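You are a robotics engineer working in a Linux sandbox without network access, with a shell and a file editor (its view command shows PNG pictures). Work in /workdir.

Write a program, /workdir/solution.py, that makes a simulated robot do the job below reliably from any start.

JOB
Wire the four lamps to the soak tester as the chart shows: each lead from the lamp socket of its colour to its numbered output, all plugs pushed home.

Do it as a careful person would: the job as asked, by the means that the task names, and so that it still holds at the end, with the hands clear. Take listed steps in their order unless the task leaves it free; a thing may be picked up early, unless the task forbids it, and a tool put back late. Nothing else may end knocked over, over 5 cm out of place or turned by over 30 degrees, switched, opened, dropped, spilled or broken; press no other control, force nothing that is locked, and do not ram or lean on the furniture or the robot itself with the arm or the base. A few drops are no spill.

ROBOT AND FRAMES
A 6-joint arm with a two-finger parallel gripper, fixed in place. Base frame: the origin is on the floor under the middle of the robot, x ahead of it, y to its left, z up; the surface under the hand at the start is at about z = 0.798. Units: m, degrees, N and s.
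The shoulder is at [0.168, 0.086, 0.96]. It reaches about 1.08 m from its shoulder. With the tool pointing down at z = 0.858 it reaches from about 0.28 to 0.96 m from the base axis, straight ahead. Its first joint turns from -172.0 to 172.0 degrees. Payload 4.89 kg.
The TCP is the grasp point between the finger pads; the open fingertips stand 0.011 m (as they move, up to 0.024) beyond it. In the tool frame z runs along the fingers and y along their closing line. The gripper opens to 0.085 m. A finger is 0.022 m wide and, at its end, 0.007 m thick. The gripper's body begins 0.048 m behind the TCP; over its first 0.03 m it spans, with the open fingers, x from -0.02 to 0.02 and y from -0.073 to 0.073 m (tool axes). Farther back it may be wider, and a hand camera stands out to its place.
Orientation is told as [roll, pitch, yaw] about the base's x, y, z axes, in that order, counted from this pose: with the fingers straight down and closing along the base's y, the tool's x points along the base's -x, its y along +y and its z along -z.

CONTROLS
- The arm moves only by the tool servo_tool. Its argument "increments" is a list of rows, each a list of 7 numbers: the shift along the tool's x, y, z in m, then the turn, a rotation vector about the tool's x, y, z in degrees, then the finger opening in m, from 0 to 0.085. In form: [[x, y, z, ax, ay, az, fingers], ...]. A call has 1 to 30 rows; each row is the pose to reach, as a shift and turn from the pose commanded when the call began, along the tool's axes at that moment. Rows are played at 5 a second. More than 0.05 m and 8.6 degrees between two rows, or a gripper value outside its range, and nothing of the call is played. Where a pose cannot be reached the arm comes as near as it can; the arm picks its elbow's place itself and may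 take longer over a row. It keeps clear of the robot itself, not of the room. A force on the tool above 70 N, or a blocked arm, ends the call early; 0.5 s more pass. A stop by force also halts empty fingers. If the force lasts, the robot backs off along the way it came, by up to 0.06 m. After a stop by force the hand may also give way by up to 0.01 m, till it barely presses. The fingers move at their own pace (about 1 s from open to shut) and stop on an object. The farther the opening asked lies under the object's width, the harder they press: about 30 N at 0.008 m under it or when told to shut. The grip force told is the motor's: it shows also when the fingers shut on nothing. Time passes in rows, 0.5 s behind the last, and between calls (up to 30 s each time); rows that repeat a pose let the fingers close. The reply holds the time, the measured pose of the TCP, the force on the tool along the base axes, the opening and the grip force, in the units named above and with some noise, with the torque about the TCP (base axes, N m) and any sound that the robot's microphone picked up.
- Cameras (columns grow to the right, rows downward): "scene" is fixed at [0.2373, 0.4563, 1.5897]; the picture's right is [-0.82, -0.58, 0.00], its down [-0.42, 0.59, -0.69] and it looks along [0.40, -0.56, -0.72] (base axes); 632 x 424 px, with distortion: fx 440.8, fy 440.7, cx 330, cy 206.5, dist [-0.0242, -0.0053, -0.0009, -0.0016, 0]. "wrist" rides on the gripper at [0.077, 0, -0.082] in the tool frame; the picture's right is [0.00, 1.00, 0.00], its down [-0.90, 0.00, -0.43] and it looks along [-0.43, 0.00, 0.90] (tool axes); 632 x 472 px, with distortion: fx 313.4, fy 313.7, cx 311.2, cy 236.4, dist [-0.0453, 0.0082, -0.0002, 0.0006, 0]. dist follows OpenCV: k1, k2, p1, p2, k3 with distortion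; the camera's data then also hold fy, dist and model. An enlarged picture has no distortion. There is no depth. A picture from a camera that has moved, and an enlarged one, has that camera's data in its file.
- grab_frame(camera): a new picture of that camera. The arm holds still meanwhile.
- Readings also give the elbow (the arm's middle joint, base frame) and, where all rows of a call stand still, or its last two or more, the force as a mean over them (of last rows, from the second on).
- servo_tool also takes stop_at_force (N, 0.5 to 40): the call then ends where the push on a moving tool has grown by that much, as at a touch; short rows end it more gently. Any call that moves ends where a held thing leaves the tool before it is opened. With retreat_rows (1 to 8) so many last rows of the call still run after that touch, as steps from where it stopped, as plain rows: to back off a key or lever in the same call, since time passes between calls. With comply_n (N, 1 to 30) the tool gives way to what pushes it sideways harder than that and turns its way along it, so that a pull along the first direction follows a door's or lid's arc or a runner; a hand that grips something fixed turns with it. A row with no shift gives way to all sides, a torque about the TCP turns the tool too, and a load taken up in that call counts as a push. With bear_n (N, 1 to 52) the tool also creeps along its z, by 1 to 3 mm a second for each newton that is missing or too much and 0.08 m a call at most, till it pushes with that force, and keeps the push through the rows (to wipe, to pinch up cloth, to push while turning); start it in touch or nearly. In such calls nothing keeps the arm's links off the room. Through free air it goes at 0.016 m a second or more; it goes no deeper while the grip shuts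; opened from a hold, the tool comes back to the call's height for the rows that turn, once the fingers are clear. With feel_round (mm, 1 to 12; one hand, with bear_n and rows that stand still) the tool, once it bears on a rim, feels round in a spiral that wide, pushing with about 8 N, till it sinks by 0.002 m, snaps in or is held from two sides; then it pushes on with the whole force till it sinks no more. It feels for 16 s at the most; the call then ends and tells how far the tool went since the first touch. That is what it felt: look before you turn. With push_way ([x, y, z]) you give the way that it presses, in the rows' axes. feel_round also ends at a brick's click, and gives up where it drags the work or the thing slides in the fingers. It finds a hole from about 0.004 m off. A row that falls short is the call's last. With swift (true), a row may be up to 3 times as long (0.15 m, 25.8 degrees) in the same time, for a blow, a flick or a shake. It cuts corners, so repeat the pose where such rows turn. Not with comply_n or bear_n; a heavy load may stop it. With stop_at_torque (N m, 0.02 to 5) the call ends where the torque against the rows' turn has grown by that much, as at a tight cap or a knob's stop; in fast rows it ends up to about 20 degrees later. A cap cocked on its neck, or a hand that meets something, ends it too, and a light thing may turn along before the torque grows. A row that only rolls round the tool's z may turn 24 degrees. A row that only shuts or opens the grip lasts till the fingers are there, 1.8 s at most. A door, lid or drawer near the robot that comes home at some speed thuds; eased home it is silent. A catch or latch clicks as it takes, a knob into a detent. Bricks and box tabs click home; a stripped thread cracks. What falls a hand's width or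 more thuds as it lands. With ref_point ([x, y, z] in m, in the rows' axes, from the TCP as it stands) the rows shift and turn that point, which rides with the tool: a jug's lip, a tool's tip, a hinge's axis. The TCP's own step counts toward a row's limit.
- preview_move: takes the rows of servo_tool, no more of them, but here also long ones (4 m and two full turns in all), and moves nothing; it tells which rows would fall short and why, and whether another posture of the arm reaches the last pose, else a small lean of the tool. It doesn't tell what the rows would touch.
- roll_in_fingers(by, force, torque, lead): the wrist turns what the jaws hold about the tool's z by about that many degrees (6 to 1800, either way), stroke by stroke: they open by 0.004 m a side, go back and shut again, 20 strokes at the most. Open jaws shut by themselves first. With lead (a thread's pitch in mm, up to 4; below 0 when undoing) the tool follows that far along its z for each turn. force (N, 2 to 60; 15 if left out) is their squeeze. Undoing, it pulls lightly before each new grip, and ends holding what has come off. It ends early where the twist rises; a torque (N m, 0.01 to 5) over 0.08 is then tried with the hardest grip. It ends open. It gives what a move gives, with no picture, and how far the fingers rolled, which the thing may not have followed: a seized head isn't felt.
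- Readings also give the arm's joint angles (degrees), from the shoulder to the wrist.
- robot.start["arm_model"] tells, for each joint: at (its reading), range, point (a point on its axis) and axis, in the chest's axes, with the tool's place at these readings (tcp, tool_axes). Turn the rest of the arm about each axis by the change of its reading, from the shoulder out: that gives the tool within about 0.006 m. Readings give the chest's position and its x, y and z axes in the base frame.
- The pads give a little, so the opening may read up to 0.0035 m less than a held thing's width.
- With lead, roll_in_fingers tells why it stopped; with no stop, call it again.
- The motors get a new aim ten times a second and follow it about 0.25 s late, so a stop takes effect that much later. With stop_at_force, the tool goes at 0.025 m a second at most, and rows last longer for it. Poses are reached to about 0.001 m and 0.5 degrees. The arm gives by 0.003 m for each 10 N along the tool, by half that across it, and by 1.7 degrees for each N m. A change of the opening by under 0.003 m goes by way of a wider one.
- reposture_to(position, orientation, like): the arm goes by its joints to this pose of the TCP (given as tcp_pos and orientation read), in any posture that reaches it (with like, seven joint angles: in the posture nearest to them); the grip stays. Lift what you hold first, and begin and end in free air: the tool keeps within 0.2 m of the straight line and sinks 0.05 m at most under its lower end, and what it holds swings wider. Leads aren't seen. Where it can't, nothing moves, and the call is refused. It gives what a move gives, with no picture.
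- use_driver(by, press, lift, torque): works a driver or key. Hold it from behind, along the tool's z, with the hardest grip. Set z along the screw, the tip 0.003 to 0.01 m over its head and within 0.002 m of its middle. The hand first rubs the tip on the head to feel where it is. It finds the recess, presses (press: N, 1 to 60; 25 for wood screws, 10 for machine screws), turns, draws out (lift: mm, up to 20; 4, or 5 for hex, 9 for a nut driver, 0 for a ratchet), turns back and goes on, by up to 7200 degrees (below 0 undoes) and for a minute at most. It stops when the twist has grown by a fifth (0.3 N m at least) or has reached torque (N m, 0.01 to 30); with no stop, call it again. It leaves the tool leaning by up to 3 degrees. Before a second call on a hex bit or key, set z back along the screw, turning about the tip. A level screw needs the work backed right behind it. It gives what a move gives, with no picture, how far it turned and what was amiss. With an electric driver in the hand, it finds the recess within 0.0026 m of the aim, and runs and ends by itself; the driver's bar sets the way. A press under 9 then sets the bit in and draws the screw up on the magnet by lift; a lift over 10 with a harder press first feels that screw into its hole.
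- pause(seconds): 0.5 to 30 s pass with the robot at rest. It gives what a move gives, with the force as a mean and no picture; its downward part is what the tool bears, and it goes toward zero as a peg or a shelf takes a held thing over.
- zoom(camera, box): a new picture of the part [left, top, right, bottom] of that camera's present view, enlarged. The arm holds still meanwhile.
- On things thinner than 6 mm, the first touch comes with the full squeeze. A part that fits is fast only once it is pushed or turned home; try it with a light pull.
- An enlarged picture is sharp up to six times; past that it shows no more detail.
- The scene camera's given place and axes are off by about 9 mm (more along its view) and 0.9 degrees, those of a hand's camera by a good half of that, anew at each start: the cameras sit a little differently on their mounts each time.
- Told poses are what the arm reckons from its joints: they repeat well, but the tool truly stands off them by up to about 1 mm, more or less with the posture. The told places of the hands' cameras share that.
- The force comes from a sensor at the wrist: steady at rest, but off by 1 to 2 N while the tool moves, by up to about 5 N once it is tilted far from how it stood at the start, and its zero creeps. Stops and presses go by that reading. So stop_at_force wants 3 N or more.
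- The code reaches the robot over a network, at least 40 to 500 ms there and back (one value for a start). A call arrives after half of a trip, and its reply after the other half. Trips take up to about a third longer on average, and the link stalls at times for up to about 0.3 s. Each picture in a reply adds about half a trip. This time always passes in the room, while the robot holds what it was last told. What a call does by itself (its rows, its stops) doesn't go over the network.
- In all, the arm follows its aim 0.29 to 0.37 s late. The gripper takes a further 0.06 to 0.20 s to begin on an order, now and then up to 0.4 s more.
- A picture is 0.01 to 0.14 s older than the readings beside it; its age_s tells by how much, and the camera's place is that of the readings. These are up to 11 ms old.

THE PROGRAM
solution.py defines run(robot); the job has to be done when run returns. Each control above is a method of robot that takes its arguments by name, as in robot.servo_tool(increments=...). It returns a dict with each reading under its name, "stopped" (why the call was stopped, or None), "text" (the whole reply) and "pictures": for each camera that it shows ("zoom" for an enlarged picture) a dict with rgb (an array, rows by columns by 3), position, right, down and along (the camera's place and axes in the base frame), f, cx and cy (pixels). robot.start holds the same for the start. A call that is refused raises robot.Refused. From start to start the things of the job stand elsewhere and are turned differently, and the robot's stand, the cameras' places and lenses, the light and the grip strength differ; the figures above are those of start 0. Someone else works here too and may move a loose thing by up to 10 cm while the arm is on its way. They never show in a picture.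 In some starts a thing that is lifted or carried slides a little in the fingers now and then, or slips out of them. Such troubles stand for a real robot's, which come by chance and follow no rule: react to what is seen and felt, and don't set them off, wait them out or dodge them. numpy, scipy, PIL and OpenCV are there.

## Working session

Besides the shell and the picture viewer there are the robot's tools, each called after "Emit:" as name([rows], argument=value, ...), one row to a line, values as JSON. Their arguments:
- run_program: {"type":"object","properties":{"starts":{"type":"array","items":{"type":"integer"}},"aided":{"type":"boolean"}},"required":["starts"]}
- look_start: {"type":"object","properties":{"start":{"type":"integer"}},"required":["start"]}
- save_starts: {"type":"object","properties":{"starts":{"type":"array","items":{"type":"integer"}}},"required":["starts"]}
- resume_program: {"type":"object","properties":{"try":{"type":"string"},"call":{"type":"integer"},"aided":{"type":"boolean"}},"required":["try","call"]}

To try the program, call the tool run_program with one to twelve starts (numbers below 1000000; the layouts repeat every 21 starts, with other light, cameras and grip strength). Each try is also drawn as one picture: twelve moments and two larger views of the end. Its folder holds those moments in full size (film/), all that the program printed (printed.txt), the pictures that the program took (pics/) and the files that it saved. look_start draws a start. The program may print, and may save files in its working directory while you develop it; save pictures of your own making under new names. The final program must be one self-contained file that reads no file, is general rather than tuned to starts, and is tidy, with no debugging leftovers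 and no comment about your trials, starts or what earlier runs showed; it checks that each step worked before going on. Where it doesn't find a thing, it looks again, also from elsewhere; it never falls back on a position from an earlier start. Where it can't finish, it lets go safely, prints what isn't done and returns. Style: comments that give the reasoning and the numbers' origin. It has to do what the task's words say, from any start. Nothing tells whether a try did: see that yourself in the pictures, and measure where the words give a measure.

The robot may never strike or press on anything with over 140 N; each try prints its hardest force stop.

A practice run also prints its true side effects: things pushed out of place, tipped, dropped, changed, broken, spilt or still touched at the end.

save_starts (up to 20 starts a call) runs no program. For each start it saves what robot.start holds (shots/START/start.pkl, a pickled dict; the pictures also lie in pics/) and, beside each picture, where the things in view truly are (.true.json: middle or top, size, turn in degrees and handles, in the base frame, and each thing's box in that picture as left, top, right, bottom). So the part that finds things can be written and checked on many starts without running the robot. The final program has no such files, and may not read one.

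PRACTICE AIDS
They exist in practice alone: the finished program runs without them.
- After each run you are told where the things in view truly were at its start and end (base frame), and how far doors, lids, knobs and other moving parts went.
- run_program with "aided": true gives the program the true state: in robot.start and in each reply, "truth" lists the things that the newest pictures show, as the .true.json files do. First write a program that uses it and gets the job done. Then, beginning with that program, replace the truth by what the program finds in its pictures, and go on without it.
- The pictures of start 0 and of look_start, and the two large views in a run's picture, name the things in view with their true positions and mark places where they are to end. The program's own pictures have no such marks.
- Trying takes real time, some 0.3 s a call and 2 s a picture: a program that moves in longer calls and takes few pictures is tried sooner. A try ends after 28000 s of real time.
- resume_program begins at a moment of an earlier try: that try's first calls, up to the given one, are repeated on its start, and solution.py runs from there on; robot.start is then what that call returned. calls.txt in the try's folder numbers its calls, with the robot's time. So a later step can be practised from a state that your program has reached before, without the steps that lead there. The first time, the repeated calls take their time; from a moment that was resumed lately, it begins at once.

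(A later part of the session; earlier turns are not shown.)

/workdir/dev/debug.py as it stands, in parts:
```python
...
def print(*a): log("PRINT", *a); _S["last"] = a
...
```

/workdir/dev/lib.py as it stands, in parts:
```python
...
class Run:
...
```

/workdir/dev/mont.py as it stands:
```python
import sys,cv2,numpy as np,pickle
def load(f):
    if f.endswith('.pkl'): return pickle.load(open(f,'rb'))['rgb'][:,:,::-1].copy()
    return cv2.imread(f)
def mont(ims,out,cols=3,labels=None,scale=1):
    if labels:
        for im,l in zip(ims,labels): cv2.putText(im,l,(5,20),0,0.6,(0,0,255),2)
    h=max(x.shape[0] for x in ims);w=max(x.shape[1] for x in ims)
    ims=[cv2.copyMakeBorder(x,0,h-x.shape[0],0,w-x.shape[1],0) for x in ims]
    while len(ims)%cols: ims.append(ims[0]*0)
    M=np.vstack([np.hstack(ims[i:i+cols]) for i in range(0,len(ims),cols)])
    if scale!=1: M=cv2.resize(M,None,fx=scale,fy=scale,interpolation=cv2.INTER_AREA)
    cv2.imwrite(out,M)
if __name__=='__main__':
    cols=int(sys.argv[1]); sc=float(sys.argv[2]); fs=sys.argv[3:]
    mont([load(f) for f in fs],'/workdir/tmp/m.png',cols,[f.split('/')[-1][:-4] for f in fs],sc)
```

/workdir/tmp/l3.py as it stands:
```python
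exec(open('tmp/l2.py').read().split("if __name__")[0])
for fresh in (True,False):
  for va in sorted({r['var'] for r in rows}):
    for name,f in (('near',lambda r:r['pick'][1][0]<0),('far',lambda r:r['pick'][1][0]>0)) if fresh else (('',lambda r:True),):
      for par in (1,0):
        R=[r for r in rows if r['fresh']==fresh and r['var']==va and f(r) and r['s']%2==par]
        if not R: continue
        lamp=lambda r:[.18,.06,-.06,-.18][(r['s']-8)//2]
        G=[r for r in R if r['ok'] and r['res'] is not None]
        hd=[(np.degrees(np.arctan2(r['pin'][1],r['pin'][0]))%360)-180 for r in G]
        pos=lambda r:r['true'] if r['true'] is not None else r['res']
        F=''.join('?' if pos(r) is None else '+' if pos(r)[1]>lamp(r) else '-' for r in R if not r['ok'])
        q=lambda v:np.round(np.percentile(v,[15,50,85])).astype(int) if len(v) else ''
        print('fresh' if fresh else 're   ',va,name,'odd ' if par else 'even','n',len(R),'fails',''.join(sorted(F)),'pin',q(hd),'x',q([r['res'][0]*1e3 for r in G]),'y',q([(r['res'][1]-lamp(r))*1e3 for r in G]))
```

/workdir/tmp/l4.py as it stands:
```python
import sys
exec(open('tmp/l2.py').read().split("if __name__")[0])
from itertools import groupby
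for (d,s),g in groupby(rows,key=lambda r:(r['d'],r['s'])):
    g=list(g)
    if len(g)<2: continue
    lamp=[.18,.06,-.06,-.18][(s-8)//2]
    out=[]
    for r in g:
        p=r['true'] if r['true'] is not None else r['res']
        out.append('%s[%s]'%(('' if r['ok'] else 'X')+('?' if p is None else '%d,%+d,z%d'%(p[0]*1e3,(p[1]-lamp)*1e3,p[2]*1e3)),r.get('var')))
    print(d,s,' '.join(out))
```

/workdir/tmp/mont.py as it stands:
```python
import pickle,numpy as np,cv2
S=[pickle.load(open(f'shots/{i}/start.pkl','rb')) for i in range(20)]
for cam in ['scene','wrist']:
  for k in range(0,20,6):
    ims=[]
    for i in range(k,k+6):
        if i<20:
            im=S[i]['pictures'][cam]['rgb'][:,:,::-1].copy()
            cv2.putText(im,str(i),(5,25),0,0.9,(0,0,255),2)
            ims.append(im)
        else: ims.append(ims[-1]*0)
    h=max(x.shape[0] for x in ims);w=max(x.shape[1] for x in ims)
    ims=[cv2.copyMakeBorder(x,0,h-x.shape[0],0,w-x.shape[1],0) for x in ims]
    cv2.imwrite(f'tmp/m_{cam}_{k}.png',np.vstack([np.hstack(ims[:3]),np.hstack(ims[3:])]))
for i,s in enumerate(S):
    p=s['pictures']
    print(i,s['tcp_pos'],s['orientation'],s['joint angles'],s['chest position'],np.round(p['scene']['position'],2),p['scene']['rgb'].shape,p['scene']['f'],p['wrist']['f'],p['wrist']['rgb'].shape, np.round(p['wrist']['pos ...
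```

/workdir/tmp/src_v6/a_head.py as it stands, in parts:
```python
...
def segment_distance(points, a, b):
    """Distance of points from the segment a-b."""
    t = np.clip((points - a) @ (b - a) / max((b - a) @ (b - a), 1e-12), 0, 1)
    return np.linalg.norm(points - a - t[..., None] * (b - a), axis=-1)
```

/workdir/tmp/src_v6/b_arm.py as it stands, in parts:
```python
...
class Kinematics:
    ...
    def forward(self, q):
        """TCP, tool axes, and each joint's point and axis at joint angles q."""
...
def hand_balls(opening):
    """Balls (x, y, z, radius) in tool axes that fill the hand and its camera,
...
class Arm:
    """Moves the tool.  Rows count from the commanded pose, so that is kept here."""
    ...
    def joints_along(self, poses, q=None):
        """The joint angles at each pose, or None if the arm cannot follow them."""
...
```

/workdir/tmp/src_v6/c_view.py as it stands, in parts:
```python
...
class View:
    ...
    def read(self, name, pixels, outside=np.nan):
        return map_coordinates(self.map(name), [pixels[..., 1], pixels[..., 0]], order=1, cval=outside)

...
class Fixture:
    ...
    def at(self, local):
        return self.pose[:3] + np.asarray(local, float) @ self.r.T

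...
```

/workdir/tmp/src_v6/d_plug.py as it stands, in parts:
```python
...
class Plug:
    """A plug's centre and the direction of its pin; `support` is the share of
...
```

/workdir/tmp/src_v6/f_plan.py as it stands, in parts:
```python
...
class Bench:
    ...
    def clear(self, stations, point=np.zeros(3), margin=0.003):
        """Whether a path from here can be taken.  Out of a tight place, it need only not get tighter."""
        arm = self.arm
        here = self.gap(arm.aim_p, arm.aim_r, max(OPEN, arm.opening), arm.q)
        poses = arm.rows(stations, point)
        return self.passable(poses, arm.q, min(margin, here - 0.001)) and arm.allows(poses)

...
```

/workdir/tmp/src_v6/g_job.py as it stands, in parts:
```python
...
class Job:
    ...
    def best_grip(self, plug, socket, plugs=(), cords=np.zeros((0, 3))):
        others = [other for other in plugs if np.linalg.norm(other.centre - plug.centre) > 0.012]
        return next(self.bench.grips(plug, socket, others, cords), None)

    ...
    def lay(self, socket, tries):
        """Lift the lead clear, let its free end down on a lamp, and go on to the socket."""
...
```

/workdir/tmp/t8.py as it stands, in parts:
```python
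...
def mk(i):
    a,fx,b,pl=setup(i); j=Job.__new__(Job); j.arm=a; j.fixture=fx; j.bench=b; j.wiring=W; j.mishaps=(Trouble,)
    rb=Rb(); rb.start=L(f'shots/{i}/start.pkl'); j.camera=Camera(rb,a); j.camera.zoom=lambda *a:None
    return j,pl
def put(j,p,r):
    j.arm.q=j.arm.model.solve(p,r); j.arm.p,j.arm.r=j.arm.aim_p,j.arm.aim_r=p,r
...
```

```bash
cd /workdir; grep -vE "push|ring|held:|pick sees|\] table" runs/030_start33/log.txt | sed -E 's/ +/ /g' | cut -c1-190 | head -90
```

```text
[14s c13 p5] CAL [0.59503, -0.15973, 0.79495, -0.0329] [-0.00384, -0.0018, -0.00204, 0.11653, -0.05694, 0.34727] [1.0688817501068115, 1.0010021924972534, 0.9304991364479065]
[17s c16 p6] CHART {10: 0, 8: 1, 9: 2, 12: 3, 11: 4, 14: 5, 15: 6, 13: 7} [ 0.166 0.027 -0.056] -2.2254
[17s c16 p6] > wire 15
[21s c19 p7] > pick Grip(c=[-0.107 0.285 -0.049] pin=[-0.986 -0.166 0. ] cost=0.0 held=[-3.129 -0. 22.501] 40) 15
[27s c22 p8] > take Grip(c=[-0.107 0.286 -0.049] pin=[-0.987 -0.162 0. ] cost=0.0 held=[-3.129 0. 22.501] 40)
[32s c25 p8] closed 0.0149 [0.78 3.08 0.51]
[32s c25 p8] > lay 15 0
[32s c25 p8] VARIANT h-152x-0.16 False
[38s c27 p8] STOP stopped in row 22: the force on the tool passed its limit at 70 N (the readings are from after the stop); the commanded pose is now the measured one
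[38s c27 p8] SOUND heard: thud
[38s c27 p8] PRINT Output 8: a move ended early: stopped in row 22: the force on the tool passed its limit at 70 N (the readings are from after the stop); the commanded pose is now the measu
[39s c28 p8] > lay_out
[70s c41 p9] > pick Grip(c=[-0.209 0.305 -0.049] pin=[-0.991 -0.13 0. ] cost=0.0 held=[-3.129 -0. 22.501] 40) 15
[76s c44 p10] > take Grip(c=[-0.208 0.306 -0.049] pin=[-0.994 -0.111 0. ] cost=0.0 held=[-3.129 -0. 22.501] 40)
[79s c46 p10] STOP stopped in row 4: the force on the tool changed by as much as was asked; the commanded pose now lies on the row's line, as far along as the tool got
[79s c46 p10] PRINT Output 8: the fingers landed on something.
[87s c53 p11] > pick Grip(c=[-0.206 0.377 -0.049] pin=[-0.999 -0.052 0. ] cost=0.0 held=[-3.129 -0. 22.501] 40) 15
[92s c56 p12] > take Grip(c=[-0.205 0.377 -0.049] pin=[-0.998 -0.064 0. ] cost=0.0 held=[-3.129 0. 22.501] 40)
[95s c58 p12] STOP stopped in row 5: the force on the tool changed by as much as was asked; the commanded pose now lies on the row's line, as far along as the tool got
[95s c58 p12] PRINT Output 8: the fingers landed on something.
[103s c65 p13] > pick Grip(c=[ 0.143 0.453 -0.049] pin=[ 0.981 -0.194 0. ] cost=0.0 held=[-3.129 -0. 22.501] 40) 15
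[108s c68 p14] > take Grip(c=[ 0.142 0.453 -0.049] pin=[ 0.981 -0.193 0. ] cost=0.0 held=[-3.129 0. 22.501] 40)
[111s c70 p14] STOP stopped in row 5: the force on the tool changed by as much as was asked; the commanded pose now lies on the row's line, as far along as the tool got
[111s c70 p14] PRINT Output 8: the fingers landed on something.
[119s c77 p15] > pick Grip(c=[-0.139 0.508 -0.049] pin=[-0.977 0.212 0. ] cost=0.0 held=[-3.129 -0. 22.501] 40) 15
[124s c80 p16] > take Grip(c=[-0.138 0.508 -0.049] pin=[-0.98 0.201 -0. ] cost=0.0 held=[-3.129 0. 22.501] 40)
[128s c82 p16] STOP stopped in row 5: the force on the tool changed by as much as was asked; the commanded pose now lies on the row's line, as far along as the tool got
[128s c82 p16] PRINT Output 8: the fingers landed on something.
[136s c89 p17] > pick Grip(c=[ 0.089 0.396 -0.049] pin=[ 0.994 -0.107 0. ] cost=2.6 held=[-1.555 -0. 22.9 ] 49) 15
[141s c92 p18] PRINT Output 8: the orange plug is not where it was.
[154s c99 p19] > pick Grip(c=[ 0.078 0.338 -0.049] pin=[ 0.973 -0.232 0. ] cost=3.7 held=[-1.555 0. 22.9 ] 49) 15
[164s c102 p20] PRINT Output 8: the orange plug is not where it was.
[177s c109 p21] > pick Grip(c=[-0.21 0.305 -0.049] pin=[-0.992 -0.125 0. ] cost=0.0 held=[-3.129 -0. 22.501] 40) 15
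[182s c112 p22] > take Grip(c=[-0.209 0.306 -0.049] pin=[-0.993 -0.115 0. ] cost=0.0 held=[-3.129 0. 22.501] 40)
[185s c114 p22] STOP stopped in row 4: the force on the tool changed by as much as was asked; the commanded pose now lies on the row's line, as far along as the tool got
[185s c114 p22] PRINT Output 8: the fingers landed on something.
[193s c121 p23] > pick Grip(c=[-0.207 0.377 -0.049] pin=[-0.999 -0.052 0. ] cost=0.0 held=[-3.129 -0. 22.501] 40) 15
[198s c124 p24] > take Grip(c=[-0.206 0.377 -0.049] pin=[-0.998 -0.058 -0. ] cost=0.0 held=[-3.129 -0. 22.501] 40)
[201s c126 p24] STOP stopped in row 5: the force on the tool changed by as much as was asked; the commanded pose now lies on the row's line, as far along as the tool got
[201s c126 p24] PRINT Output 8: the fingers landed on something.
[209s c133 p25] > pick Grip(c=[ 0.144 0.451 -0.049] pin=[ 0.979 -0.205 -0. ] cost=0.0 held=[-3.129 0. 22.501] 40) 15
[214s c136 p26] > take Grip(c=[ 0.143 0.451 -0.049] pin=[ 0.978 -0.211 0. ] cost=0.0 held=[-3.129 -0. 22.501] 40)
[217s c138 p26] STOP stopped in row 5: the force on the tool changed by as much as was asked; the commanded pose now lies on the row's line, as far along as the tool got
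[217s c138 p26] PRINT Output 8: the fingers landed on something.
[225s c145 p27] > pick Grip(c=[-0.136 0.506 -0.049] pin=[-0.98 0.199 0. ] cost=0.0 held=[-3.129 -0. 22.501] 40) 15
[231s c148 p28] > take Grip(c=[-0.135 0.506 -0.049] pin=[-0.981 0.195 0. ] cost=0.0 held=[-3.129 0. 22.501] 40)
[234s c150 p28] STOP stopped in row 5: the force on the tool changed by as much as was asked; the commanded pose now lies on the row's line, as far along as the tool got
[234s c150 p28] PRINT Output 8: the fingers landed on something.
[242s c157 p29] > pick Grip(c=[ 0.077 0.34 -0.049] pin=[0.957 0.29 0. ] cost=2.6 held=[-1.555 0. 22.9 ] 49) 15
[252s c161 p30] > take Grip(c=[ 0.076 0.34 -0.049] pin=[0.957 0.291 0. ] cost=2.6 held=[-1.555 0. 22.9 ] 49)
[256s c163 p30] STOP stopped in row 5: the force on the tool changed by as much as was asked; the commanded pose now lies on the row's line, as far along as the tool got
[256s c163 p30] PRINT Output 8: the fingers landed on something.
[260s c167 p30] > wire 14
[264s c170 p31] > pick Grip(c=[-0.087 -0.284 -0.049] pin=[-0.987 0.163 0. ] cost=0.0 held=[-3.129 -0. 22.501] 40) 14
[269s c173 p32] > take Grip(c=[-0.087 -0.283 -0.049] pin=[-0.986 0.168 0. ] cost=0.0 held=[-3.129 -0. 22.501] 40)
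[272s c175 p32] STOP stopped in row 5: the force on the tool changed by as much as was asked; the commanded pose now lies on the row's line, as far along as the tool got
[272s c175 p32] PRINT Output 7: the fingers landed on something.
[280s c182 p33] > pick Grip(c=[-0.204 -0.307 -0.049] pin=[-0.991 0.136 0. ] cost=0.0 held=[-3.129 0. 22.501] 40) 14
[285s c185 p34] > take Grip(c=[-0.203 -0.306 -0.049] pin=[-0.988 0.151 0. ] cost=0.0 held=[-3.129 0. 22.501] 40)
[289s c187 p34] STOP stopped in row 5: the force on the tool changed by as much as was asked; the commanded pose now lies on the row's line, as far along as the tool got
[289s c187 p34] PRINT Output 7: the fingers landed on something.
[297s c194 p35] > pick Grip(c=[-0.215 -0.31 -0.049] pin=[-0.995 0.097 0. ] cost=0.0 held=[-3.129 -0. 22.501] 40) 14
[302s c197 p36] > take Grip(c=[-0.214 -0.31 -0.049] pin=[-0.993 0.114 0. ] cost=0.0 held=[-3.129 -0. 22.501] 40)
[305s c199 p36] STOP stopped in row 6: the force on the tool changed by as much as was asked; the commanded pose now lies on the row's line, as far along as the tool got
[305s c199 p36] PRINT Output 7: the fingers landed on something.
[313s c206 p37] > pick Grip(c=[-0.224 -0.314 -0.049] pin=[-0.997 0.082 0. ] cost=0.0 held=[-3.129 0. 22.501] 40) 14
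[318s c209 p38] > take Grip(c=[-0.224 -0.314 -0.049] pin=[-0.996 0.091 0. ] cost=0.0 held=[-3.129 -0. 22.501] 40)
[321s c211 p38] STOP stopped in row 5: the force on the tool changed by as much as was asked; the commanded pose now lies on the row's line, as far along as the tool got
[321s c211 p38] PRINT Output 7: the fingers landed on something.
[329s c218 p39] > pick Grip(c=[ 0.166 -0.363 -0.049] pin=[0.997 0.074 0. ] cost=0.0 held=[-3.129 -0. 22.501] 40) 14
[335s c221 p40] > take Grip(c=[ 0.165 -0.363 -0.049] pin=[0.997 0.076 0. ] cost=0.0 held=[-3.129 -0. 22.501] 40)
[338s c223 p40] STOP stopped in row 5: the force on the tool changed by as much as was asked; the commanded pose now lies on the row's line, as far along as the tool got
[338s c223 p40] PRINT Output 7: the fingers landed on something.
[346s c230 p41] > pick Grip(c=[ 0.058 -0.342 -0.049] pin=[ 0.99 -0.14 0. ] cost=0.5 held=[-2.614 -0. 22.722] 43) 14
[351s c233 p42] > take Grip(c=[ 0.058 -0.342 -0.049] pin=[ 0.99 -0.14 0. ] cost=0.5 held=[-2.614 0. 22.722] 43)
[354s c235 p42] STOP stopped in row 5: the force on the tool changed by as much as was asked; the commanded pose now lies on the row's line, as far along as the tool got
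[354s c235 p42] PRINT Output 7: the fingers landed on something.
[362s c242 p43] > pick Grip(c=[-0.125 -0.383 -0.049] pin=[-0.998 -0.066 0. ] cost=0.0 held=[-3.129 0. 22.501] 40) 14
[368s c245 p44] > take Grip(c=[-0.124 -0.382 -0.049] pin=[-0.999 -0.051 0. ] cost=0.0 held=[-3.129 -0. 22.501] 40)
[371s c247 p44] STOP stopped in row 5: the force on the tool changed by as much as was asked; the commanded pose now lies on the row's line, as far along as the tool got
[371s c247 p44] PRINT Output 7: the fingers landed on something.
[379s c254 p45] > pick Grip(c=[ 0.2 -0.303 -0.049] pin=[0.952 0.307 0. ] cost=2.2 held=[-3.129 0. 22.501] 40) 14
[389s c257 p46] > take Grip(c=[ 0.199 -0.303 -0.049] pin=[0.952 0.307 0. ] cost=2.2 held=[-3.129 0. 22.501] 40)
[392s c259 p46] STOP stopped in row 5: the force on the tool changed by as much as was asked; the commanded pose now lies on the row's line, as far along as the tool got
[392s c259 p46] PRINT Output 7: the fingers landed on something.
[400s c266 p47] > pick Grip(c=[ 0.201 -0.48 -0.049] pin=[ 0.995 -0.097 0. ] cost=0.0 held=[-3.129 -0. 22.501] 40) 14
[405s c269 p48] > take Grip(c=[ 0.2 -0.479 -0.049] pin=[ 0.995 -0.098 0. ] cost=0.0 held=[-3.129 -0. 22.501] 40)
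[408s c271 p48] STOP stopped in row 5: the force on the tool changed by as much as was asked; the commanded pose now lies on the row's line, as far along as the tool got
[408s c271 p48] PRINT Output 7: the fingers landed on something.
[416s c278 p49] > pick Grip(c=[-0.083 -0.454 -0.049] pin=[-0.996 -0.086 0. ] cost=2.1 held=[-2.086 0. 22.855] 46) 14
```

```bash
cd /workdir; python3 tmp/l3.py 030; python3 tmp/l4.py 030
```

```text
fresh h-124x-0.138 near odd  n 10 fails --??? pin [-57 -46 -39] x [-114 -101  -86] y [-26  -4  14]
fresh h-124x-0.138 near even n 4 fails -?? pin [-34 -34 -34] x [-109 -109 -109] y [6 6 6]
fresh h-124x-0.138 far odd  n 1 fails  pin [-43 -43 -43] x [-123 -123 -123] y [25 25 25]
fresh h-124x-0.138 far even n 3 fails  pin [-37 -33 -31] x [-119 -112 -111] y [ 8 28 30]
fresh h-124x-0.16 near odd  n 8 fails --??? pin [-46 -41 -40] x [-115 -105  -95] y [-14  -9  -8]
fresh h-124x-0.16 near even n 8 fails -? pin [-28 -12  -6] x [-126 -114 -109] y [-18  -6   0]
fresh h-124x-0.16 far odd  n 1 fails  pin [-48 -48 -48] x [-111 -111 -111] y [8 8 8]
fresh h-124x-0.16 far even n 8 fails  pin [-26 -17 -13] x [-122 -120 -114] y [-14  -1   2]
fresh h-152x-0.138 near odd  n 11 fails ---?? pin [-52 -49 -41] x [-114 -102  -94] y [-17  -4   3]
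fresh h-152x-0.138 near even n 11 fails  pin [-29 -22 -16] x [-108 -101  -96] y [-7 -1  6]
fresh h-152x-0.138 far even n 1 fails  pin [-24 -24 -24] x [-111 -111 -111] y [-11 -11 -11]
fresh h-152x-0.16 near odd  n 12 fails -????? pin [-48 -46 -43] x [-103 -100  -95] y [-22 -16  -9]
fresh h-152x-0.16 near even n 3 fails  pin [-27 -21 -15] x [-106 -105  -96] y [-8 -4  1]
fresh h-152x-0.16 far odd  n 1 fails  pin [-35 -35 -35] x [-115 -115 -115] y [-21 -21 -21]
fresh h-152x-0.16 far even n 5 fails + pin [-30 -26 -18] x [-113 -109 -106] y [-11  -9  -8]
fresh re near odd  n 1 fails  pin [-51 -51 -51] x [-104 -104 -104] y [2 2 2]
fresh re near even n 1 fails - pin  x  y 
re    re  odd  n 21 fails  pin [-41 -38 -37] x [-128 -123 -107] y [-24 -11  -5]
re    re  even n 7 fails  pin [-23 -12 -12] x [-134 -131 -126] y [-9 -5 -5]
030_start21 15 X?[h-124x-0.16] -115,-14,z18[re]
030_start21 12 X-113,+55,z8[h-152x-0.16] -134,-11,z18[re]
030_start21 9 X?[h-124x-0.16] -125,-13,z18[re]
030_start23 8 X?[h-124x-0.138] -132,-8,z19[re]
030_start24 15 X?[h-152x-0.16] -116,-11,z19[re]
030_start24 11 X-110,-61,z8[h-124x-0.138] -120,-38,z20[re]
030_start24 10 X-92,-67,z-28[re] -126,-4,z19[re]
030_start27 15 X?[h-152x-0.16] -118,-11,z19[re]
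030_start27 11 X-112,-55,z-31[h-152x-0.138] -129,-5,z20[re]
030_start27 9 X-121,-61,z7[h-152x-0.138] -125,-25,z19[re]
030_start27 8 X?[h-124x-0.16] -135,-5,z19[re]
030_start29 15 X?[h-152x-0.16] -98,-23,z19[re]
030_start29 14 X?[h-124x-0.138] -127,-6,z19[re]
030_start29 11 X-103,-53,z-30[h-124x-0.16] -129,-9,z19[re]
030_start35 15 X?[h-152x-0.16] -116,-13,z19[re]
030_start35 11 X-100,-51,z-30[h-152x-0.138] -127,-4,z19[re]
030_start35 10 X-88,-64,z-27[h-124x-0.138] -126,-3,z19[re]
030_start35 9 X?[h-124x-0.138] -123,-7,z19[re]
030_start36 15 X?[h-124x-0.138] -106,-14,z19[re]
030_start36 9 X?[h-124x-0.16] -123,-4,z20[re]
030_start38 9 X?[h-124x-0.138] -102,-19,z19[re]
030_start39 15 X?[h-152x-0.138] -98,-26,z17[re]
030_start39 11 X-110,-59,z-33[h-152x-0.16] -134,-9,z18[re]
030_start39 10 X-90,-68,z-29[h-124x-0.16] -131,-9,z17[re]
030_start39 9 X?[h-152x-0.138] -124,-5,z19[re]
030_start40 11 X-121,-61,z5[h-124x-0.138] -124,-10,z19[re]
030_start51 15 X?[h-152x-0.16] -117,-12,z20[re]
030_start51 11 X-98,-56,z-31[h-124x-0.16] -128,-6,z20[re]
```

```bash
cd /workdir; ls runs/030_start33 runs/030_start33/film; sed -n 24,48p runs/030_start33/calls.txt | cut -c1-260; grep -nE "STOP.*70 N|recentre|thud" runs/030_start33/log.txt | cut -c1-200; grep -c . runs/030_start33/log.txt; grep -h "pick sees" runs/030_start33/log.txt | head -8 | cut -c1-200
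```

```text
runs/030_start33:
calls.txt
film
film.png
log.txt
pics
printed.txt
solution.py

runs/030_start33/film:
00_0s.png
01_51s.png
02_103s.png
03_177s.png
04_280s.png
05_439s.png
06_682s.png
07_845s.png
08_1043s.png
09_1289s.png
10_1592s.png
11_1862s.png
24 30.9 s servo_tool
25 32.3 s servo_tool
26 32.5 s preview_move
27 37.6 s servo_tool
28 38.8 s pause
29 39.0 s preview_move
30 44.2 s servo_tool
31 47.7 s servo_tool
32 51.3 s servo_tool
33 56.1 s pause
34 61.3 s servo_tool
35 63.9 s servo_tool
36 65.5 s servo_tool
37 65.7 s preview_move
38 67.3 s servo_tool
39 67.5 s preview_move
40 70.5 s servo_tool
41 70.7 s grab_frame
42 71.6 s preview_move
43 75.6 s servo_tool
44 75.8 s zoom
45 77.2 s servo_tool
46 78.6 s servo_tool
47 79.8 s pause
48 80.8 s servo_tool
11:[38s c27 p8] STOP stopped in row 22: the force on the tool passed its limit at 70 N (the readings are from after the stop); the commanded pose is now the measured one
12:[38s c27 p8] SOUND heard: thud
207:[650s c426 p74] STOP stopped in row 4: the force on the tool passed its limit at 70 N (the readings are from after the stop); the commanded pose is now the measured one
394
[27s c22 p8] pick sees Plug(c=[-0.107  0.286 -0.049] pin=[-0.987 -0.162  0.   ] s=0.98) ['TRUE c=[-0.106  0.286 -0.048] yaw=9 tilt=90']
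[76s c44 p10] pick sees Plug(c=[-0.208  0.306 -0.049] pin=[-0.994 -0.111  0.   ] s=0.85) ['TRUE c=[-0.207  0.306 -0.047] yaw=7 tilt=90']
[92s c56 p12] pick sees Plug(c=[-0.205  0.377 -0.049] pin=[-0.998 -0.064  0.   ] s=1.00) ['TRUE c=[-0.204  0.377 -0.048] yaw=4 tilt=90']
[108s c68 p14] pick sees Plug(c=[ 0.142  0.453 -0.049] pin=[ 0.981 -0.193  0.   ] s=1.00) []
[124s c80 p16] pick sees Plug(c=[-0.138  0.508 -0.049] pin=[-0.98   0.201 -0.   ] s=1.00) []
[141s c92 p18] pick sees None ['TRUE c=[ 0.088  0.397 -0.047] yaw=4 tilt=90']
[164s c102 p20] pick sees None ['TRUE c=[ 0.077  0.339 -0.047] yaw=7 tilt=90']
[182s c112 p22] pick sees Plug(c=[-0.209  0.306 -0.049] pin=[-0.993 -0.115  0.   ] s=0.97) ['TRUE c=[-0.208  0.306 -0.048] yaw=7 tilt=90']
```

View /workdir/runs/030_start33/film.png

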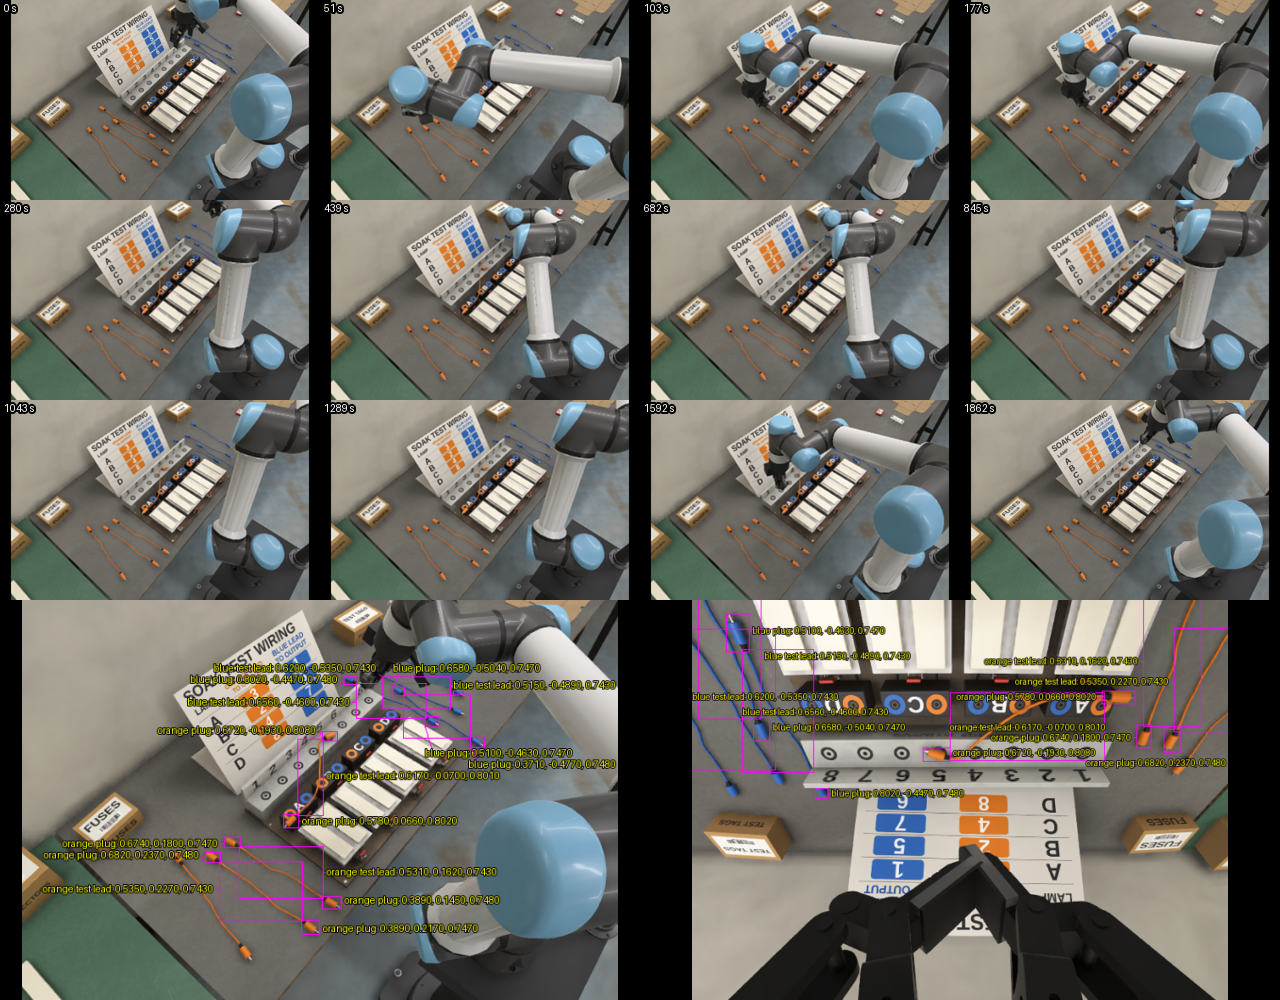

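```bash
cd /workdir; python3 - <<'E'
exec(open('/workdir/dev/lib.py').read())
R=Run('030_start33')
ims=[cv2.imread(R.files[n-1]) for n in (7,8,9,10)]+[cv2.imread('runs/030_start33/film/01_51s.png'),cv2.imread('runs/030_start33/film/02_103s.png')]
print([i.shape for i in ims])
ims=[cv2.resize(i,(632,472)) for i in ims]
mont(ims,'/workdir/tmp/m.png',3,['7','8','9','10','51s','103s'],0.8)
E
cat tmp/t11.py | head -60
```

```text
[(472, 632, 3), (472, 632, 3), (472, 632, 3), (472, 632, 3), (400, 640, 3), (400, 640, 3)]
exec(open("tmp/t8.py").read().rsplit("if __na"+"me__",1)[0])
Arm.feel=lambda s,p,r,f: not s.play(s.rows([(p,r)]))
Job.has_anything=lambda s:True
for i in map(int,sys.argv[1:]):
    j,pl=mk(i); fx=j.fixture; t=time.time(); bad=Counter(); n=0
    def tr(name,f,*a):
        try: f(*a); return True
        except Trouble as e: bad[f'{name} {e}']+=1; return False
    sd=j.set_down
    def nosd(y): bad['layout fell back']+=1
    tr('s',j.aim,fx.at([.04,0,0]),0,12,.42)
    for h,s,d in ((-90, 12, 0.42), (-75, 45, 0.19), (0, 45, 0.36)): tr('cal',j.aim,fx.at([.06,0,0]),h,s,d)
    tr('chart',j.aim,fx.at([0.21, -0.04, 0.03]),0,38,.46)
    rng=np.random.default_rng(i); lanes=[]
    for out in range(15,7,-1):
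        j.bench.seated={s for o in range(out+1,16) for s in (o,W[o])}
        col=j.colour(out); sg=1 if col=='orange' else -1
        for place in j.table_places(col)[:2]: tr(f'table{fx.local(place)[1]:.2f}',j.aim,place,90*np.sign(fx.local(place)[1]),18,.35)
        for near in (1,0):
            y=sg*rng.uniform(.28,.49); x=rng.uniform(-.22,-.05) if near else rng.uniform(.08,.24)
            p=Plug(fx.at([x,y,TABLE_Z+PLUG_R]),fx.heading(180*near+rng.uniform(-15,15))); nm=f'o{out}({x:.2f},{y:.2f})'
            tr(f'table',j.aim,j.table_places(col)[0],90*sg,18,.35)
            g=j.best_grip(p,out)
            if g is None: bad[nm+' nogrip']+=1; continue
            j.arm.opening=g.opening
            if not tr(nm+' travel',j.travel,*g.backed(BACK_OFF)): continue
            if not tr(nm+' in',j.arm.move,[(g.p,g.r)]): continue
            j.held=g.held; j.arm.opening=0
            if tr(nm+' lay',j.lay,out,0) and True:
                j.set_down=nosd; j.lanes=list(sg*np.arange(.32,.55,.02)); tr(nm+' layout',j.lay_out); j.set_down=sd
        j.bench.seated.add(out); ly=min(LAMP_Y,key=lambda y:abs(y-SOCKETS[out,1]))
        for dy,hd in ((-.025,130),(.02,175)):
            c=fx.at([-.10,ly+dy,STRIP_Z+PLUG_R]); nm=f'o{out} {dy} {hd}'
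            tr(nm+' top',j.picture,fx.at([-.07,SOCKETS[out,1],STRIP_Z]),0,10,.33,.15)
            tr(nm+' side',j.picture,c,-110,45,.21,.07)
            g=j.best_grip(Plug(c,fx.heading(hd)),W[out])
            if g is None: bad[nm+' nogrip']+=1; continue
            j.arm.opening=g.opening
            if not tr(nm+' travel',j.travel,*g.backed(BACK_OFF)): continue
            if not tr(nm+' in',j.arm.move,[(g.p,g.r)]): continue
            j.held=g.held; j.arm.opening=0; n+=1
            if tr(nm+' carry',j.carry_to,W[out],out):
                tr(nm+' lineup',j.arm.move,[(fx.sockets[W[out]]-.01*UP,j.plugging_axes(W[out])[0])],j.held.tip)
            j.withdraw=lambda:None; j.set_down(SOCKETS[out,1]); del j.withdraw
            if fx.local(j.arm.aim_p)[0]>-.05: bad[nm+' setdown']+=1
            j.withdraw()
    print(i,n,round(time.time()-t),dict(bad),flush=True)
```

View /workdir/tmp/m.png

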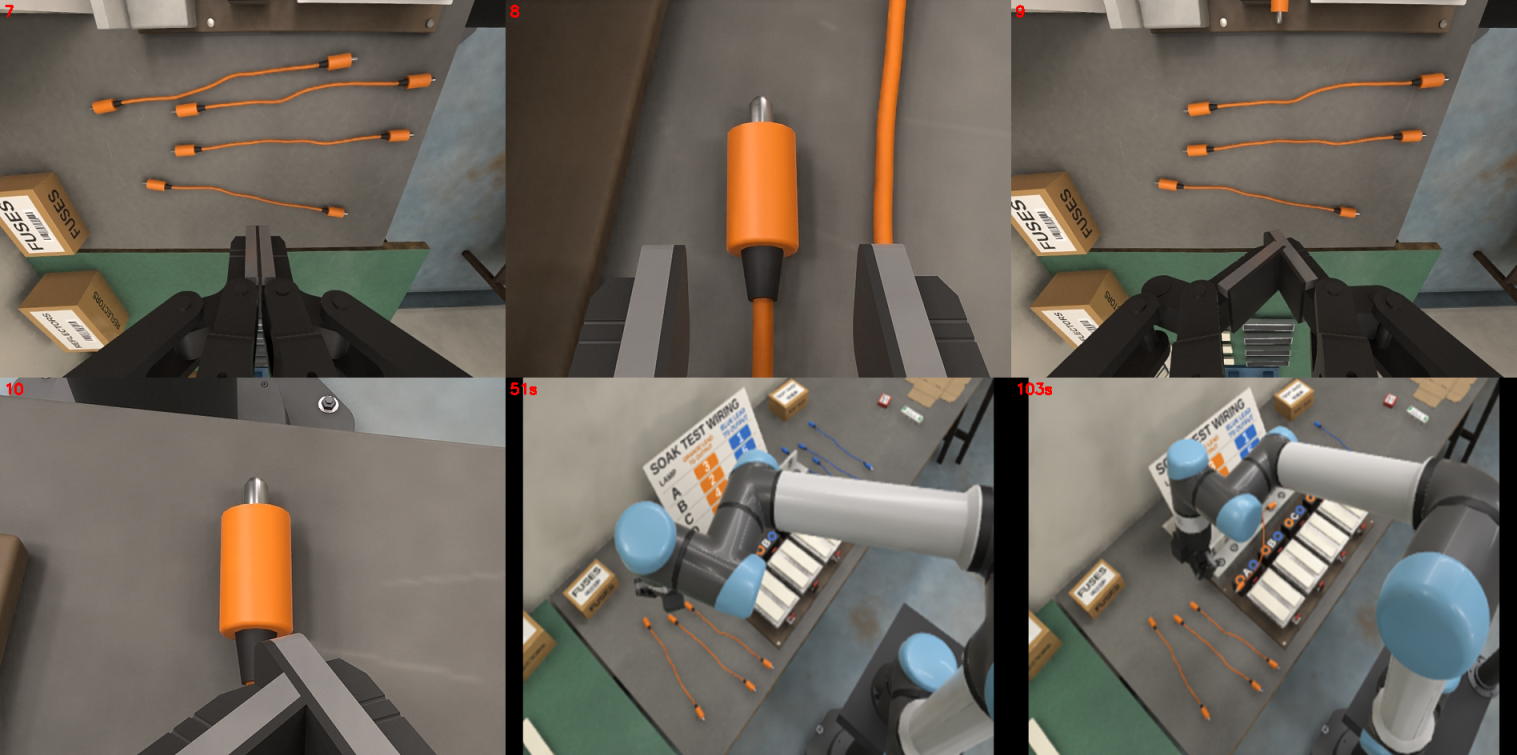

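```bash
cd /workdir; sed -n 1,60p src/b_arm.py; cat tmp/t8.py; python3 -c "
import pickle
s=pickle.load(open('shots/12/start.pkl','rb'))
print(s['arm_model'])"
```

```text
# ---------------------------------------------------------------- the arm

class Kinematics:
    """The arm's model, used to see beforehand whether a move can be made."""

    def __init__(self, start):
        model = start["arm_model"]
        self.used = [i for i, axis in enumerate(model["axis"]) if np.any(axis)]
        chest, axes = np.array(start["chest position"]), np.array(start["chest axes"])
        self.at = np.array(model["at"])[self.used]
        self.low, self.high = np.array(model["range"])[self.used].T
        self.points = chest + np.array(model["point"])[self.used] @ axes
        self.axes = unit(np.array(model["axis"])[self.used] @ axes)
        self.tcp = chest + np.array(model["tcp"]) @ axes
        self.tool = Rotation.from_matrix((np.array(model["tool_axes"]) @ axes).T).as_matrix()

    def forward(self, q):
        """TCP, tool axes, and each joint's point and axis at joint angles q."""
        rot, shift = np.eye(3), np.zeros(3)
        points, axes = np.empty((6, 3)), np.empty((6, 3))
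        for i, step in enumerate(turn(self.axes * (q - self.at)[:, None])):
            points[i], axes[i] = rot @ self.points[i] + shift, rot @ self.axes[i]
            rot = rot @ step
            shift = points[i] - rot @ self.points[i]
        return rot @ self.tcp + shift, rot @ self.tool, points, axes

    def follow(self, q, position, rot):
        """Joint angles for a pose, reached from q; None if it is too near a limit."""
        q = np.array(q, float)
        least = 0.0 if self.margin(q) > 0 else self.margin(q) - 1  # an arm at a limit may leave it
        for _ in range(40):
            p, r, points, axes = self.forward(q)
            error = np.r_[position - p, np.radians(turn_of(rot @ r.T))]
            if np.abs(error).max() < 5e-4:
                return q if self.margin(q) > least else None
            jacobian = np.vstack([np.cross(axes, p - points).T, axes.T])
            step = jacobian.T @ np.linalg.solve(jacobian @ jacobian.T + 1e-4 * np.eye(6), error)
            q += np.degrees(step) * min(1.0, 0.4 / np.abs(step).max())
        return None

    def margin(self, q):
        """Degrees to spare.  The model is good to 6 mm only, so the elbow stays 18 degrees
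        bent; the wrist stays 20 degrees off its singular posture.  The last two terms keep
        the upper arm off the robot's body, whose outline was mapped with preview_move."""
        return min((q - self.low).min() - 6, (self.high - q).min() - 6, q[2] - 18, q[4] - 20, 160 - q[4],
                   q[0] + 105.5 + 0.6 * max(0.0, q[1] - 22), q[1] + 14 + 0.55 * max(0.0, 48 - q[0]))

    def solve(self, position, rot):
        """Joint angles for a pose in the posture of the start, whatever the way there."""
        wrist = position - 0.24 * rot[:, 2] - self.points[0]
        bearing = np.degrees(np.arctan2(wrist[1], wrist[0]) - np.arcsin(
            min(0.9, 0.134 / np.hypot(wrist[0], wrist[1]))))  # 0.134: the wrist's side offset
        q = np.array([bearing, 20.0, 90.0, 110.0, 90.0, 0.0])
        _, r, _, axes = self.forward(q)
        twist = turn_of(turn_onto(rot[:, 2], r[:, 2]) @ rot @ r.T) @ axes[5]
        for spin in (twist, twist - 360 * np.sign(twist)):
            q[5] = spin
            found = self.follow(q, position, rot) if abs(spin) < 230 else None
exec(open('tmp/t5.py').read().split("if __name__")[0])
def log(*a): pass
W={10:0, 8:1, 9:2, 12:3, 11:4, 14:5, 15:6, 13:7}
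def play(self,poses,**o):
    j=self.joints_along(poses)
    if j is None: raise Trouble('MOCK unreachable')
    self.q=j[-1]; self.p,self.r=self.aim_p,self.aim_r=poses[-1]; return True
Arm.play=play; Arm.allows=lambda s,p:True; Arm.rest=lambda s,t:None
Job.has_plug=lambda s:True; Job.hanging=lambda s,c,h:h
def mk(i):
    a,fx,b,pl=setup(i); j=Job.__new__(Job); j.arm=a; j.fixture=fx; j.bench=b; j.wiring=W; j.mishaps=(Trouble,)
    rb=Rb(); rb.start=L(f'shots/{i}/start.pkl'); j.camera=Camera(rb,a); j.camera.zoom=lambda *a:None
    return j,pl
def put(j,p,r):
    j.arm.q=j.arm.model.solve(p,r); j.arm.p,j.arm.r=j.arm.aim_p,j.arm.aim_r=p,r
if __name__=='__main__':
  for i in map(int,sys.argv[1:]):
    j,pl=mk(i); fx=j.fixture; t=time.time(); bad=Counter(); n=0
    for out in range(15,7,-1):
        j.bench.seated={s for o in range(out+1,16) for s in (o,W[o])}
        col=j.colour(out)[0]
        def tr(name,f,*a):
            try: f(*a); return True
            except Trouble as e: bad[f'{name} {e}']+=1; return False
        for c,p in pl:
            if c!=col: continue
            g=j.best_grip(p,out,[o for _,o in pl])
            if g is None or g.cost>4: continue
            if out not in (15,14,12,10,9,8): continue
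            n+=1; nm=f'o{out}({fx.local(p.centre)[0]:.2f},{fx.local(p.centre)[1]:.2f})'
            put(j,g.p,g.r); j.held=g.held; j.arm.opening=0
            tr(nm+' lay',j.lay,out,0)
    print(i,n,round(time.time()-t),dict(bad),flush=True)
{'at': [-26.42, -1.32, 0.0, 107.49, 106.15, 90.0, -26.42], 'range': [[-170.0, 170.0], [-95.0, 112.0], [0.0, 0.0], [2.0, 164.0], [-66.0, 273.0], [-170.0, 170.0], [-175.0, 175.0]], 'point': [[0.06, 0.0, 0.0], [0.1214, 0.1236, 0.0], [0.1214, 0.1236, 0.0], [0.0544, 0.0106, 0.4249], [0.3915, -0.1569, 0.3157], [0.448, -0.0432, 0.3157], [0.5376, -0.0877, 0.2157]], 'axis': [[0.0, 0.0, 1.0], [0.445, 0.8955, 0.0], [0.0, 0.0, 0.0], [0.445, 0.8955, 0.0], [-0.445, -0.8955, 0.0], [-0.8955, 0.445, 0.0003], [-0.0002, 0.0002, -1.0]], 'slides': [False, False, False, False, False, False, False], 'tcp': [0.5375, -0.0876, 0.0737], 'tool_axes': [[-1.0, 0.0, 0.0002], [0.0, 1.0, 0.0002], [-0.0002, 0.0002, -1.0]]}
```

```bash
cd /workdir; cat > tmp/h2.py <<'E'
exec(open("tmp/t8.py").read().rsplit("if __na"+"me__",1)[0])
POSES=[]
_p=Arm.play
def play2(s,poses,**o):
    j=s.joints_along(poses); POSES.append(list(zip(poses,j or []))); return _p(s,poses,**o)
Arm.play=play2
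def selfgap(m,q,p,r):
    _,_,pts,ax=m.forward(q)
    b=hand_balls(0.015); c=p+b[:,:3]@r.T
    out=[]
    # upper arm: parallel to the shoulder axis offset
    sh=pts[1]; el=pts[2]+ax[1]*((pts[1]-pts[2])@ax[1])
    out.append((segment_distance(c,sh,el)-b[:,3]).min())
    out.append((segment_distance(c,pts[2],pts[3])-b[:,3]).min())
    return np.array(out)
if __name__=='__main__':
  for H in (-152,-124):
    j,pl=mk(12); fx=j.fixture; j.HANG_HEADINGS=(H,)
    g=j.best_grip(Plug(fx.at([-0.107,0.286,-0.0486]),fx.r@[-0.987,-0.162,0]),15)
    put(j,g.p,g.r); j.held=g.held; j.arm.opening=0; POSES.clear()
    j.lay(15,0)
    print(H)
    for k,call in enumerate(POSES[:2]):
      for i,((p,r),q) in enumerate(call):
        if i%2 or i>18 and k==0: print(k,i+1,p.round(3),r[:,2].round(2),q.round(0),selfgap(j.arm.model,q,p,r).round(3))
E
python3 tmp/h2.py; sed -n 200,209p runs/030_start33/log.txt | cut -c1-200
```

```text
[624s c411 p72] > take Grip(c=[-0.076 -0.288 -0.049] pin=[-0.995  0.095  0.   ] cost=0.0 held=[-3.129 -0.    22.501] 40)
[633s c414 p72] closed 0.036 [0.8  3.08 0.94]
[633s c414 p72] PRINT Output 6: the fingers shut to 36.0 mm, which is no plug.
[642s c421 p73] table [('Plug(c=[-0.085 -0.301 -0.049] pin=[-1.   -0.02  0.  ] s=0.00)', 0.0), ('Plug(c=[-0.084 -0.454 -0.049] pin=[-0.994 -0.111  0.   ] s=0.00)', 1.6), ('Plug(c=[ 0.205 -0.481 -0.049
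[642s c421 p73] > pick Grip(c=[-0.085 -0.301 -0.049] pin=[-1.   -0.02  0.  ] cost=0.0 held=[-3.129 -0.    22.501] 40) 13
[647s c424 p74] pick sees Plug(c=[-0.085 -0.301 -0.049] pin=[-1.    -0.018  0.   ] s=1.00) ['TRUE c=[-0.084 -0.301 -0.047] yaw=1 tilt=90']
[647s c424 p74] > take Grip(c=[-0.085 -0.301 -0.049] pin=[-1.    -0.018  0.   ] cost=0.0 held=[-3.129 -0.    22.501] 40)
[650s c426 p74] STOP stopped in row 4: the force on the tool passed its limit at 70 N (the readings are from after the stop); the commanded pose is now the measured one
[650s c426 p74] PRINT Output 6: the fingers landed on something.
[659s c433 p75] table [('Plug(c=[-0.089 -0.304 -0.049] pin=[-0.999 -0.042  0.   ] s=0.00)', 2.8), ('Plug(c=[-0.084 -0.454 -0.049] pin=[-0.994 -0.106  0.   ] s=0.00)', 1.6), ('Plug(c=[ 0.205 -0.481 -0.Traceback (most recent call last):
  File "/workdir/tmp/h2.py", line 21, in <module>
    j.lay(15,0)
    ~~~~~^^^^^^
  File "/workdir/src/g_job.py", line 367, in lay
    raise Trouble("no clear way to lift the lead")
Trouble: no clear way to lift the lead
```

Emit:
save_starts(starts=[33])

```text
shots/33: start.pkl, pics/000_scene.true.json, pics/000_wrist.true.json
```

```bash
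cd /workdir; cat tmp/t5.py | head -30; cat > tmp/h2b.py <<'E'
exec(open("tmp/h2.py").read().rsplit("if __na"+"me__",1)[0])
for H in ((-152,-138,-124,-109),(-124,-109,-139)):
    j,pl=mk(33); fx=j.fixture; j.HANG_HEADINGS=H; print(fx.pose)
    log=lambda *a:print('LOG',a)
    g=j.best_grip(Plug(fx.at([-0.107,0.286,-0.0486]),fx.r@[-0.987,-0.162,0]),15)
    put(j,g.p,g.r); j.held=g.held; j.arm.opening=0; POSES.clear()
    j.lay(15,0)
    print(H)
    for k,call in enumerate(POSES[:2]):
      for i,((p,r),q) in enumerate(call):
        if i%3==0 or i>16 and k==0: print(k,i+1,p.round(3),r[:,2].round(2),q.round(0),selfgap(j.arm.model,q,p,r).round(3))
E
python3 tmp/h2b.py
```

```text
exec(open('dev/lib.py').read())
F=L('tmp/F.pkl')
class Rb: pass
def setup(i):
    rb=Rb(); rb.start=L(f'shots/{i}/start.pkl'); a=Arm(rb)
    v=SV(i,'wrist'); f,n=find_fixture(v,.798)
    pose=F[i].copy()
    if f is not None and np.linalg.norm(f.pose[:2]-pose[:2])<.05: pose=f.pose.copy()
    pose[2]=0.7954; pose[3]=45*round(pose[3]/45); fx=Fixture(pose)
    b=Bench(a,fx,Chart(fx,[0.15,0,0]))
    pl={}
    for cam in ('scene','wrist'):
        for t in json.load(open(f'shots/{i}/pics/000_{cam}.true.json'))['things']:
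            if 'lead' in t['name']: lead=np.array(t['centre'])
            else:
                c=np.array(t['centre']); c[2]=0.7468; p=np.array([np.sin(np.radians(t['yaw'])),-np.cos(np.radians(t['yaw'])),0]); p*=np.sign(p@(c-lead))
                pl[tuple(c)]=(t['name'][0],Plug(c,p))
    return a,fx,b,sorted(pl.values(),key=lambda x:fx.local(x[1].centre)[1])
if __name__=='__main__':
  for i in range(20):
    a,fx,b,pl=setup(i); t=time.time()
    print('start',i,len(pl),'J1',fx.local(a.model.points[0]))
    for col in 'bo':
        for near in (1,0):
            out=[]
            for c,p in pl:
                if c!=col or (p.pin@fx.x<0)!=near: continue
                g=next(b.grips(p,12,[o for _,o in pl if o is not p]),None); l=fx.local(p.centre)
                out.append(f'({l[0]:+.2f},{l[1]:+.2f}) '+('--- ' if g is None else f'{g.cost:.1f} '))
            print('  ',col,'near' if near else 'far ',*out)Traceback (most recent call last):
  File "/workdir/tmp/h2b.py", line 3, in <module>
    j,pl=mk(33); fx=j.fixture; j.HANG_HEADINGS=H; print(fx.pose)
         ~~^^^^
  File "<string>", line 11, in mk
  File "<string>", line 7, in setup
KeyError: 33
```

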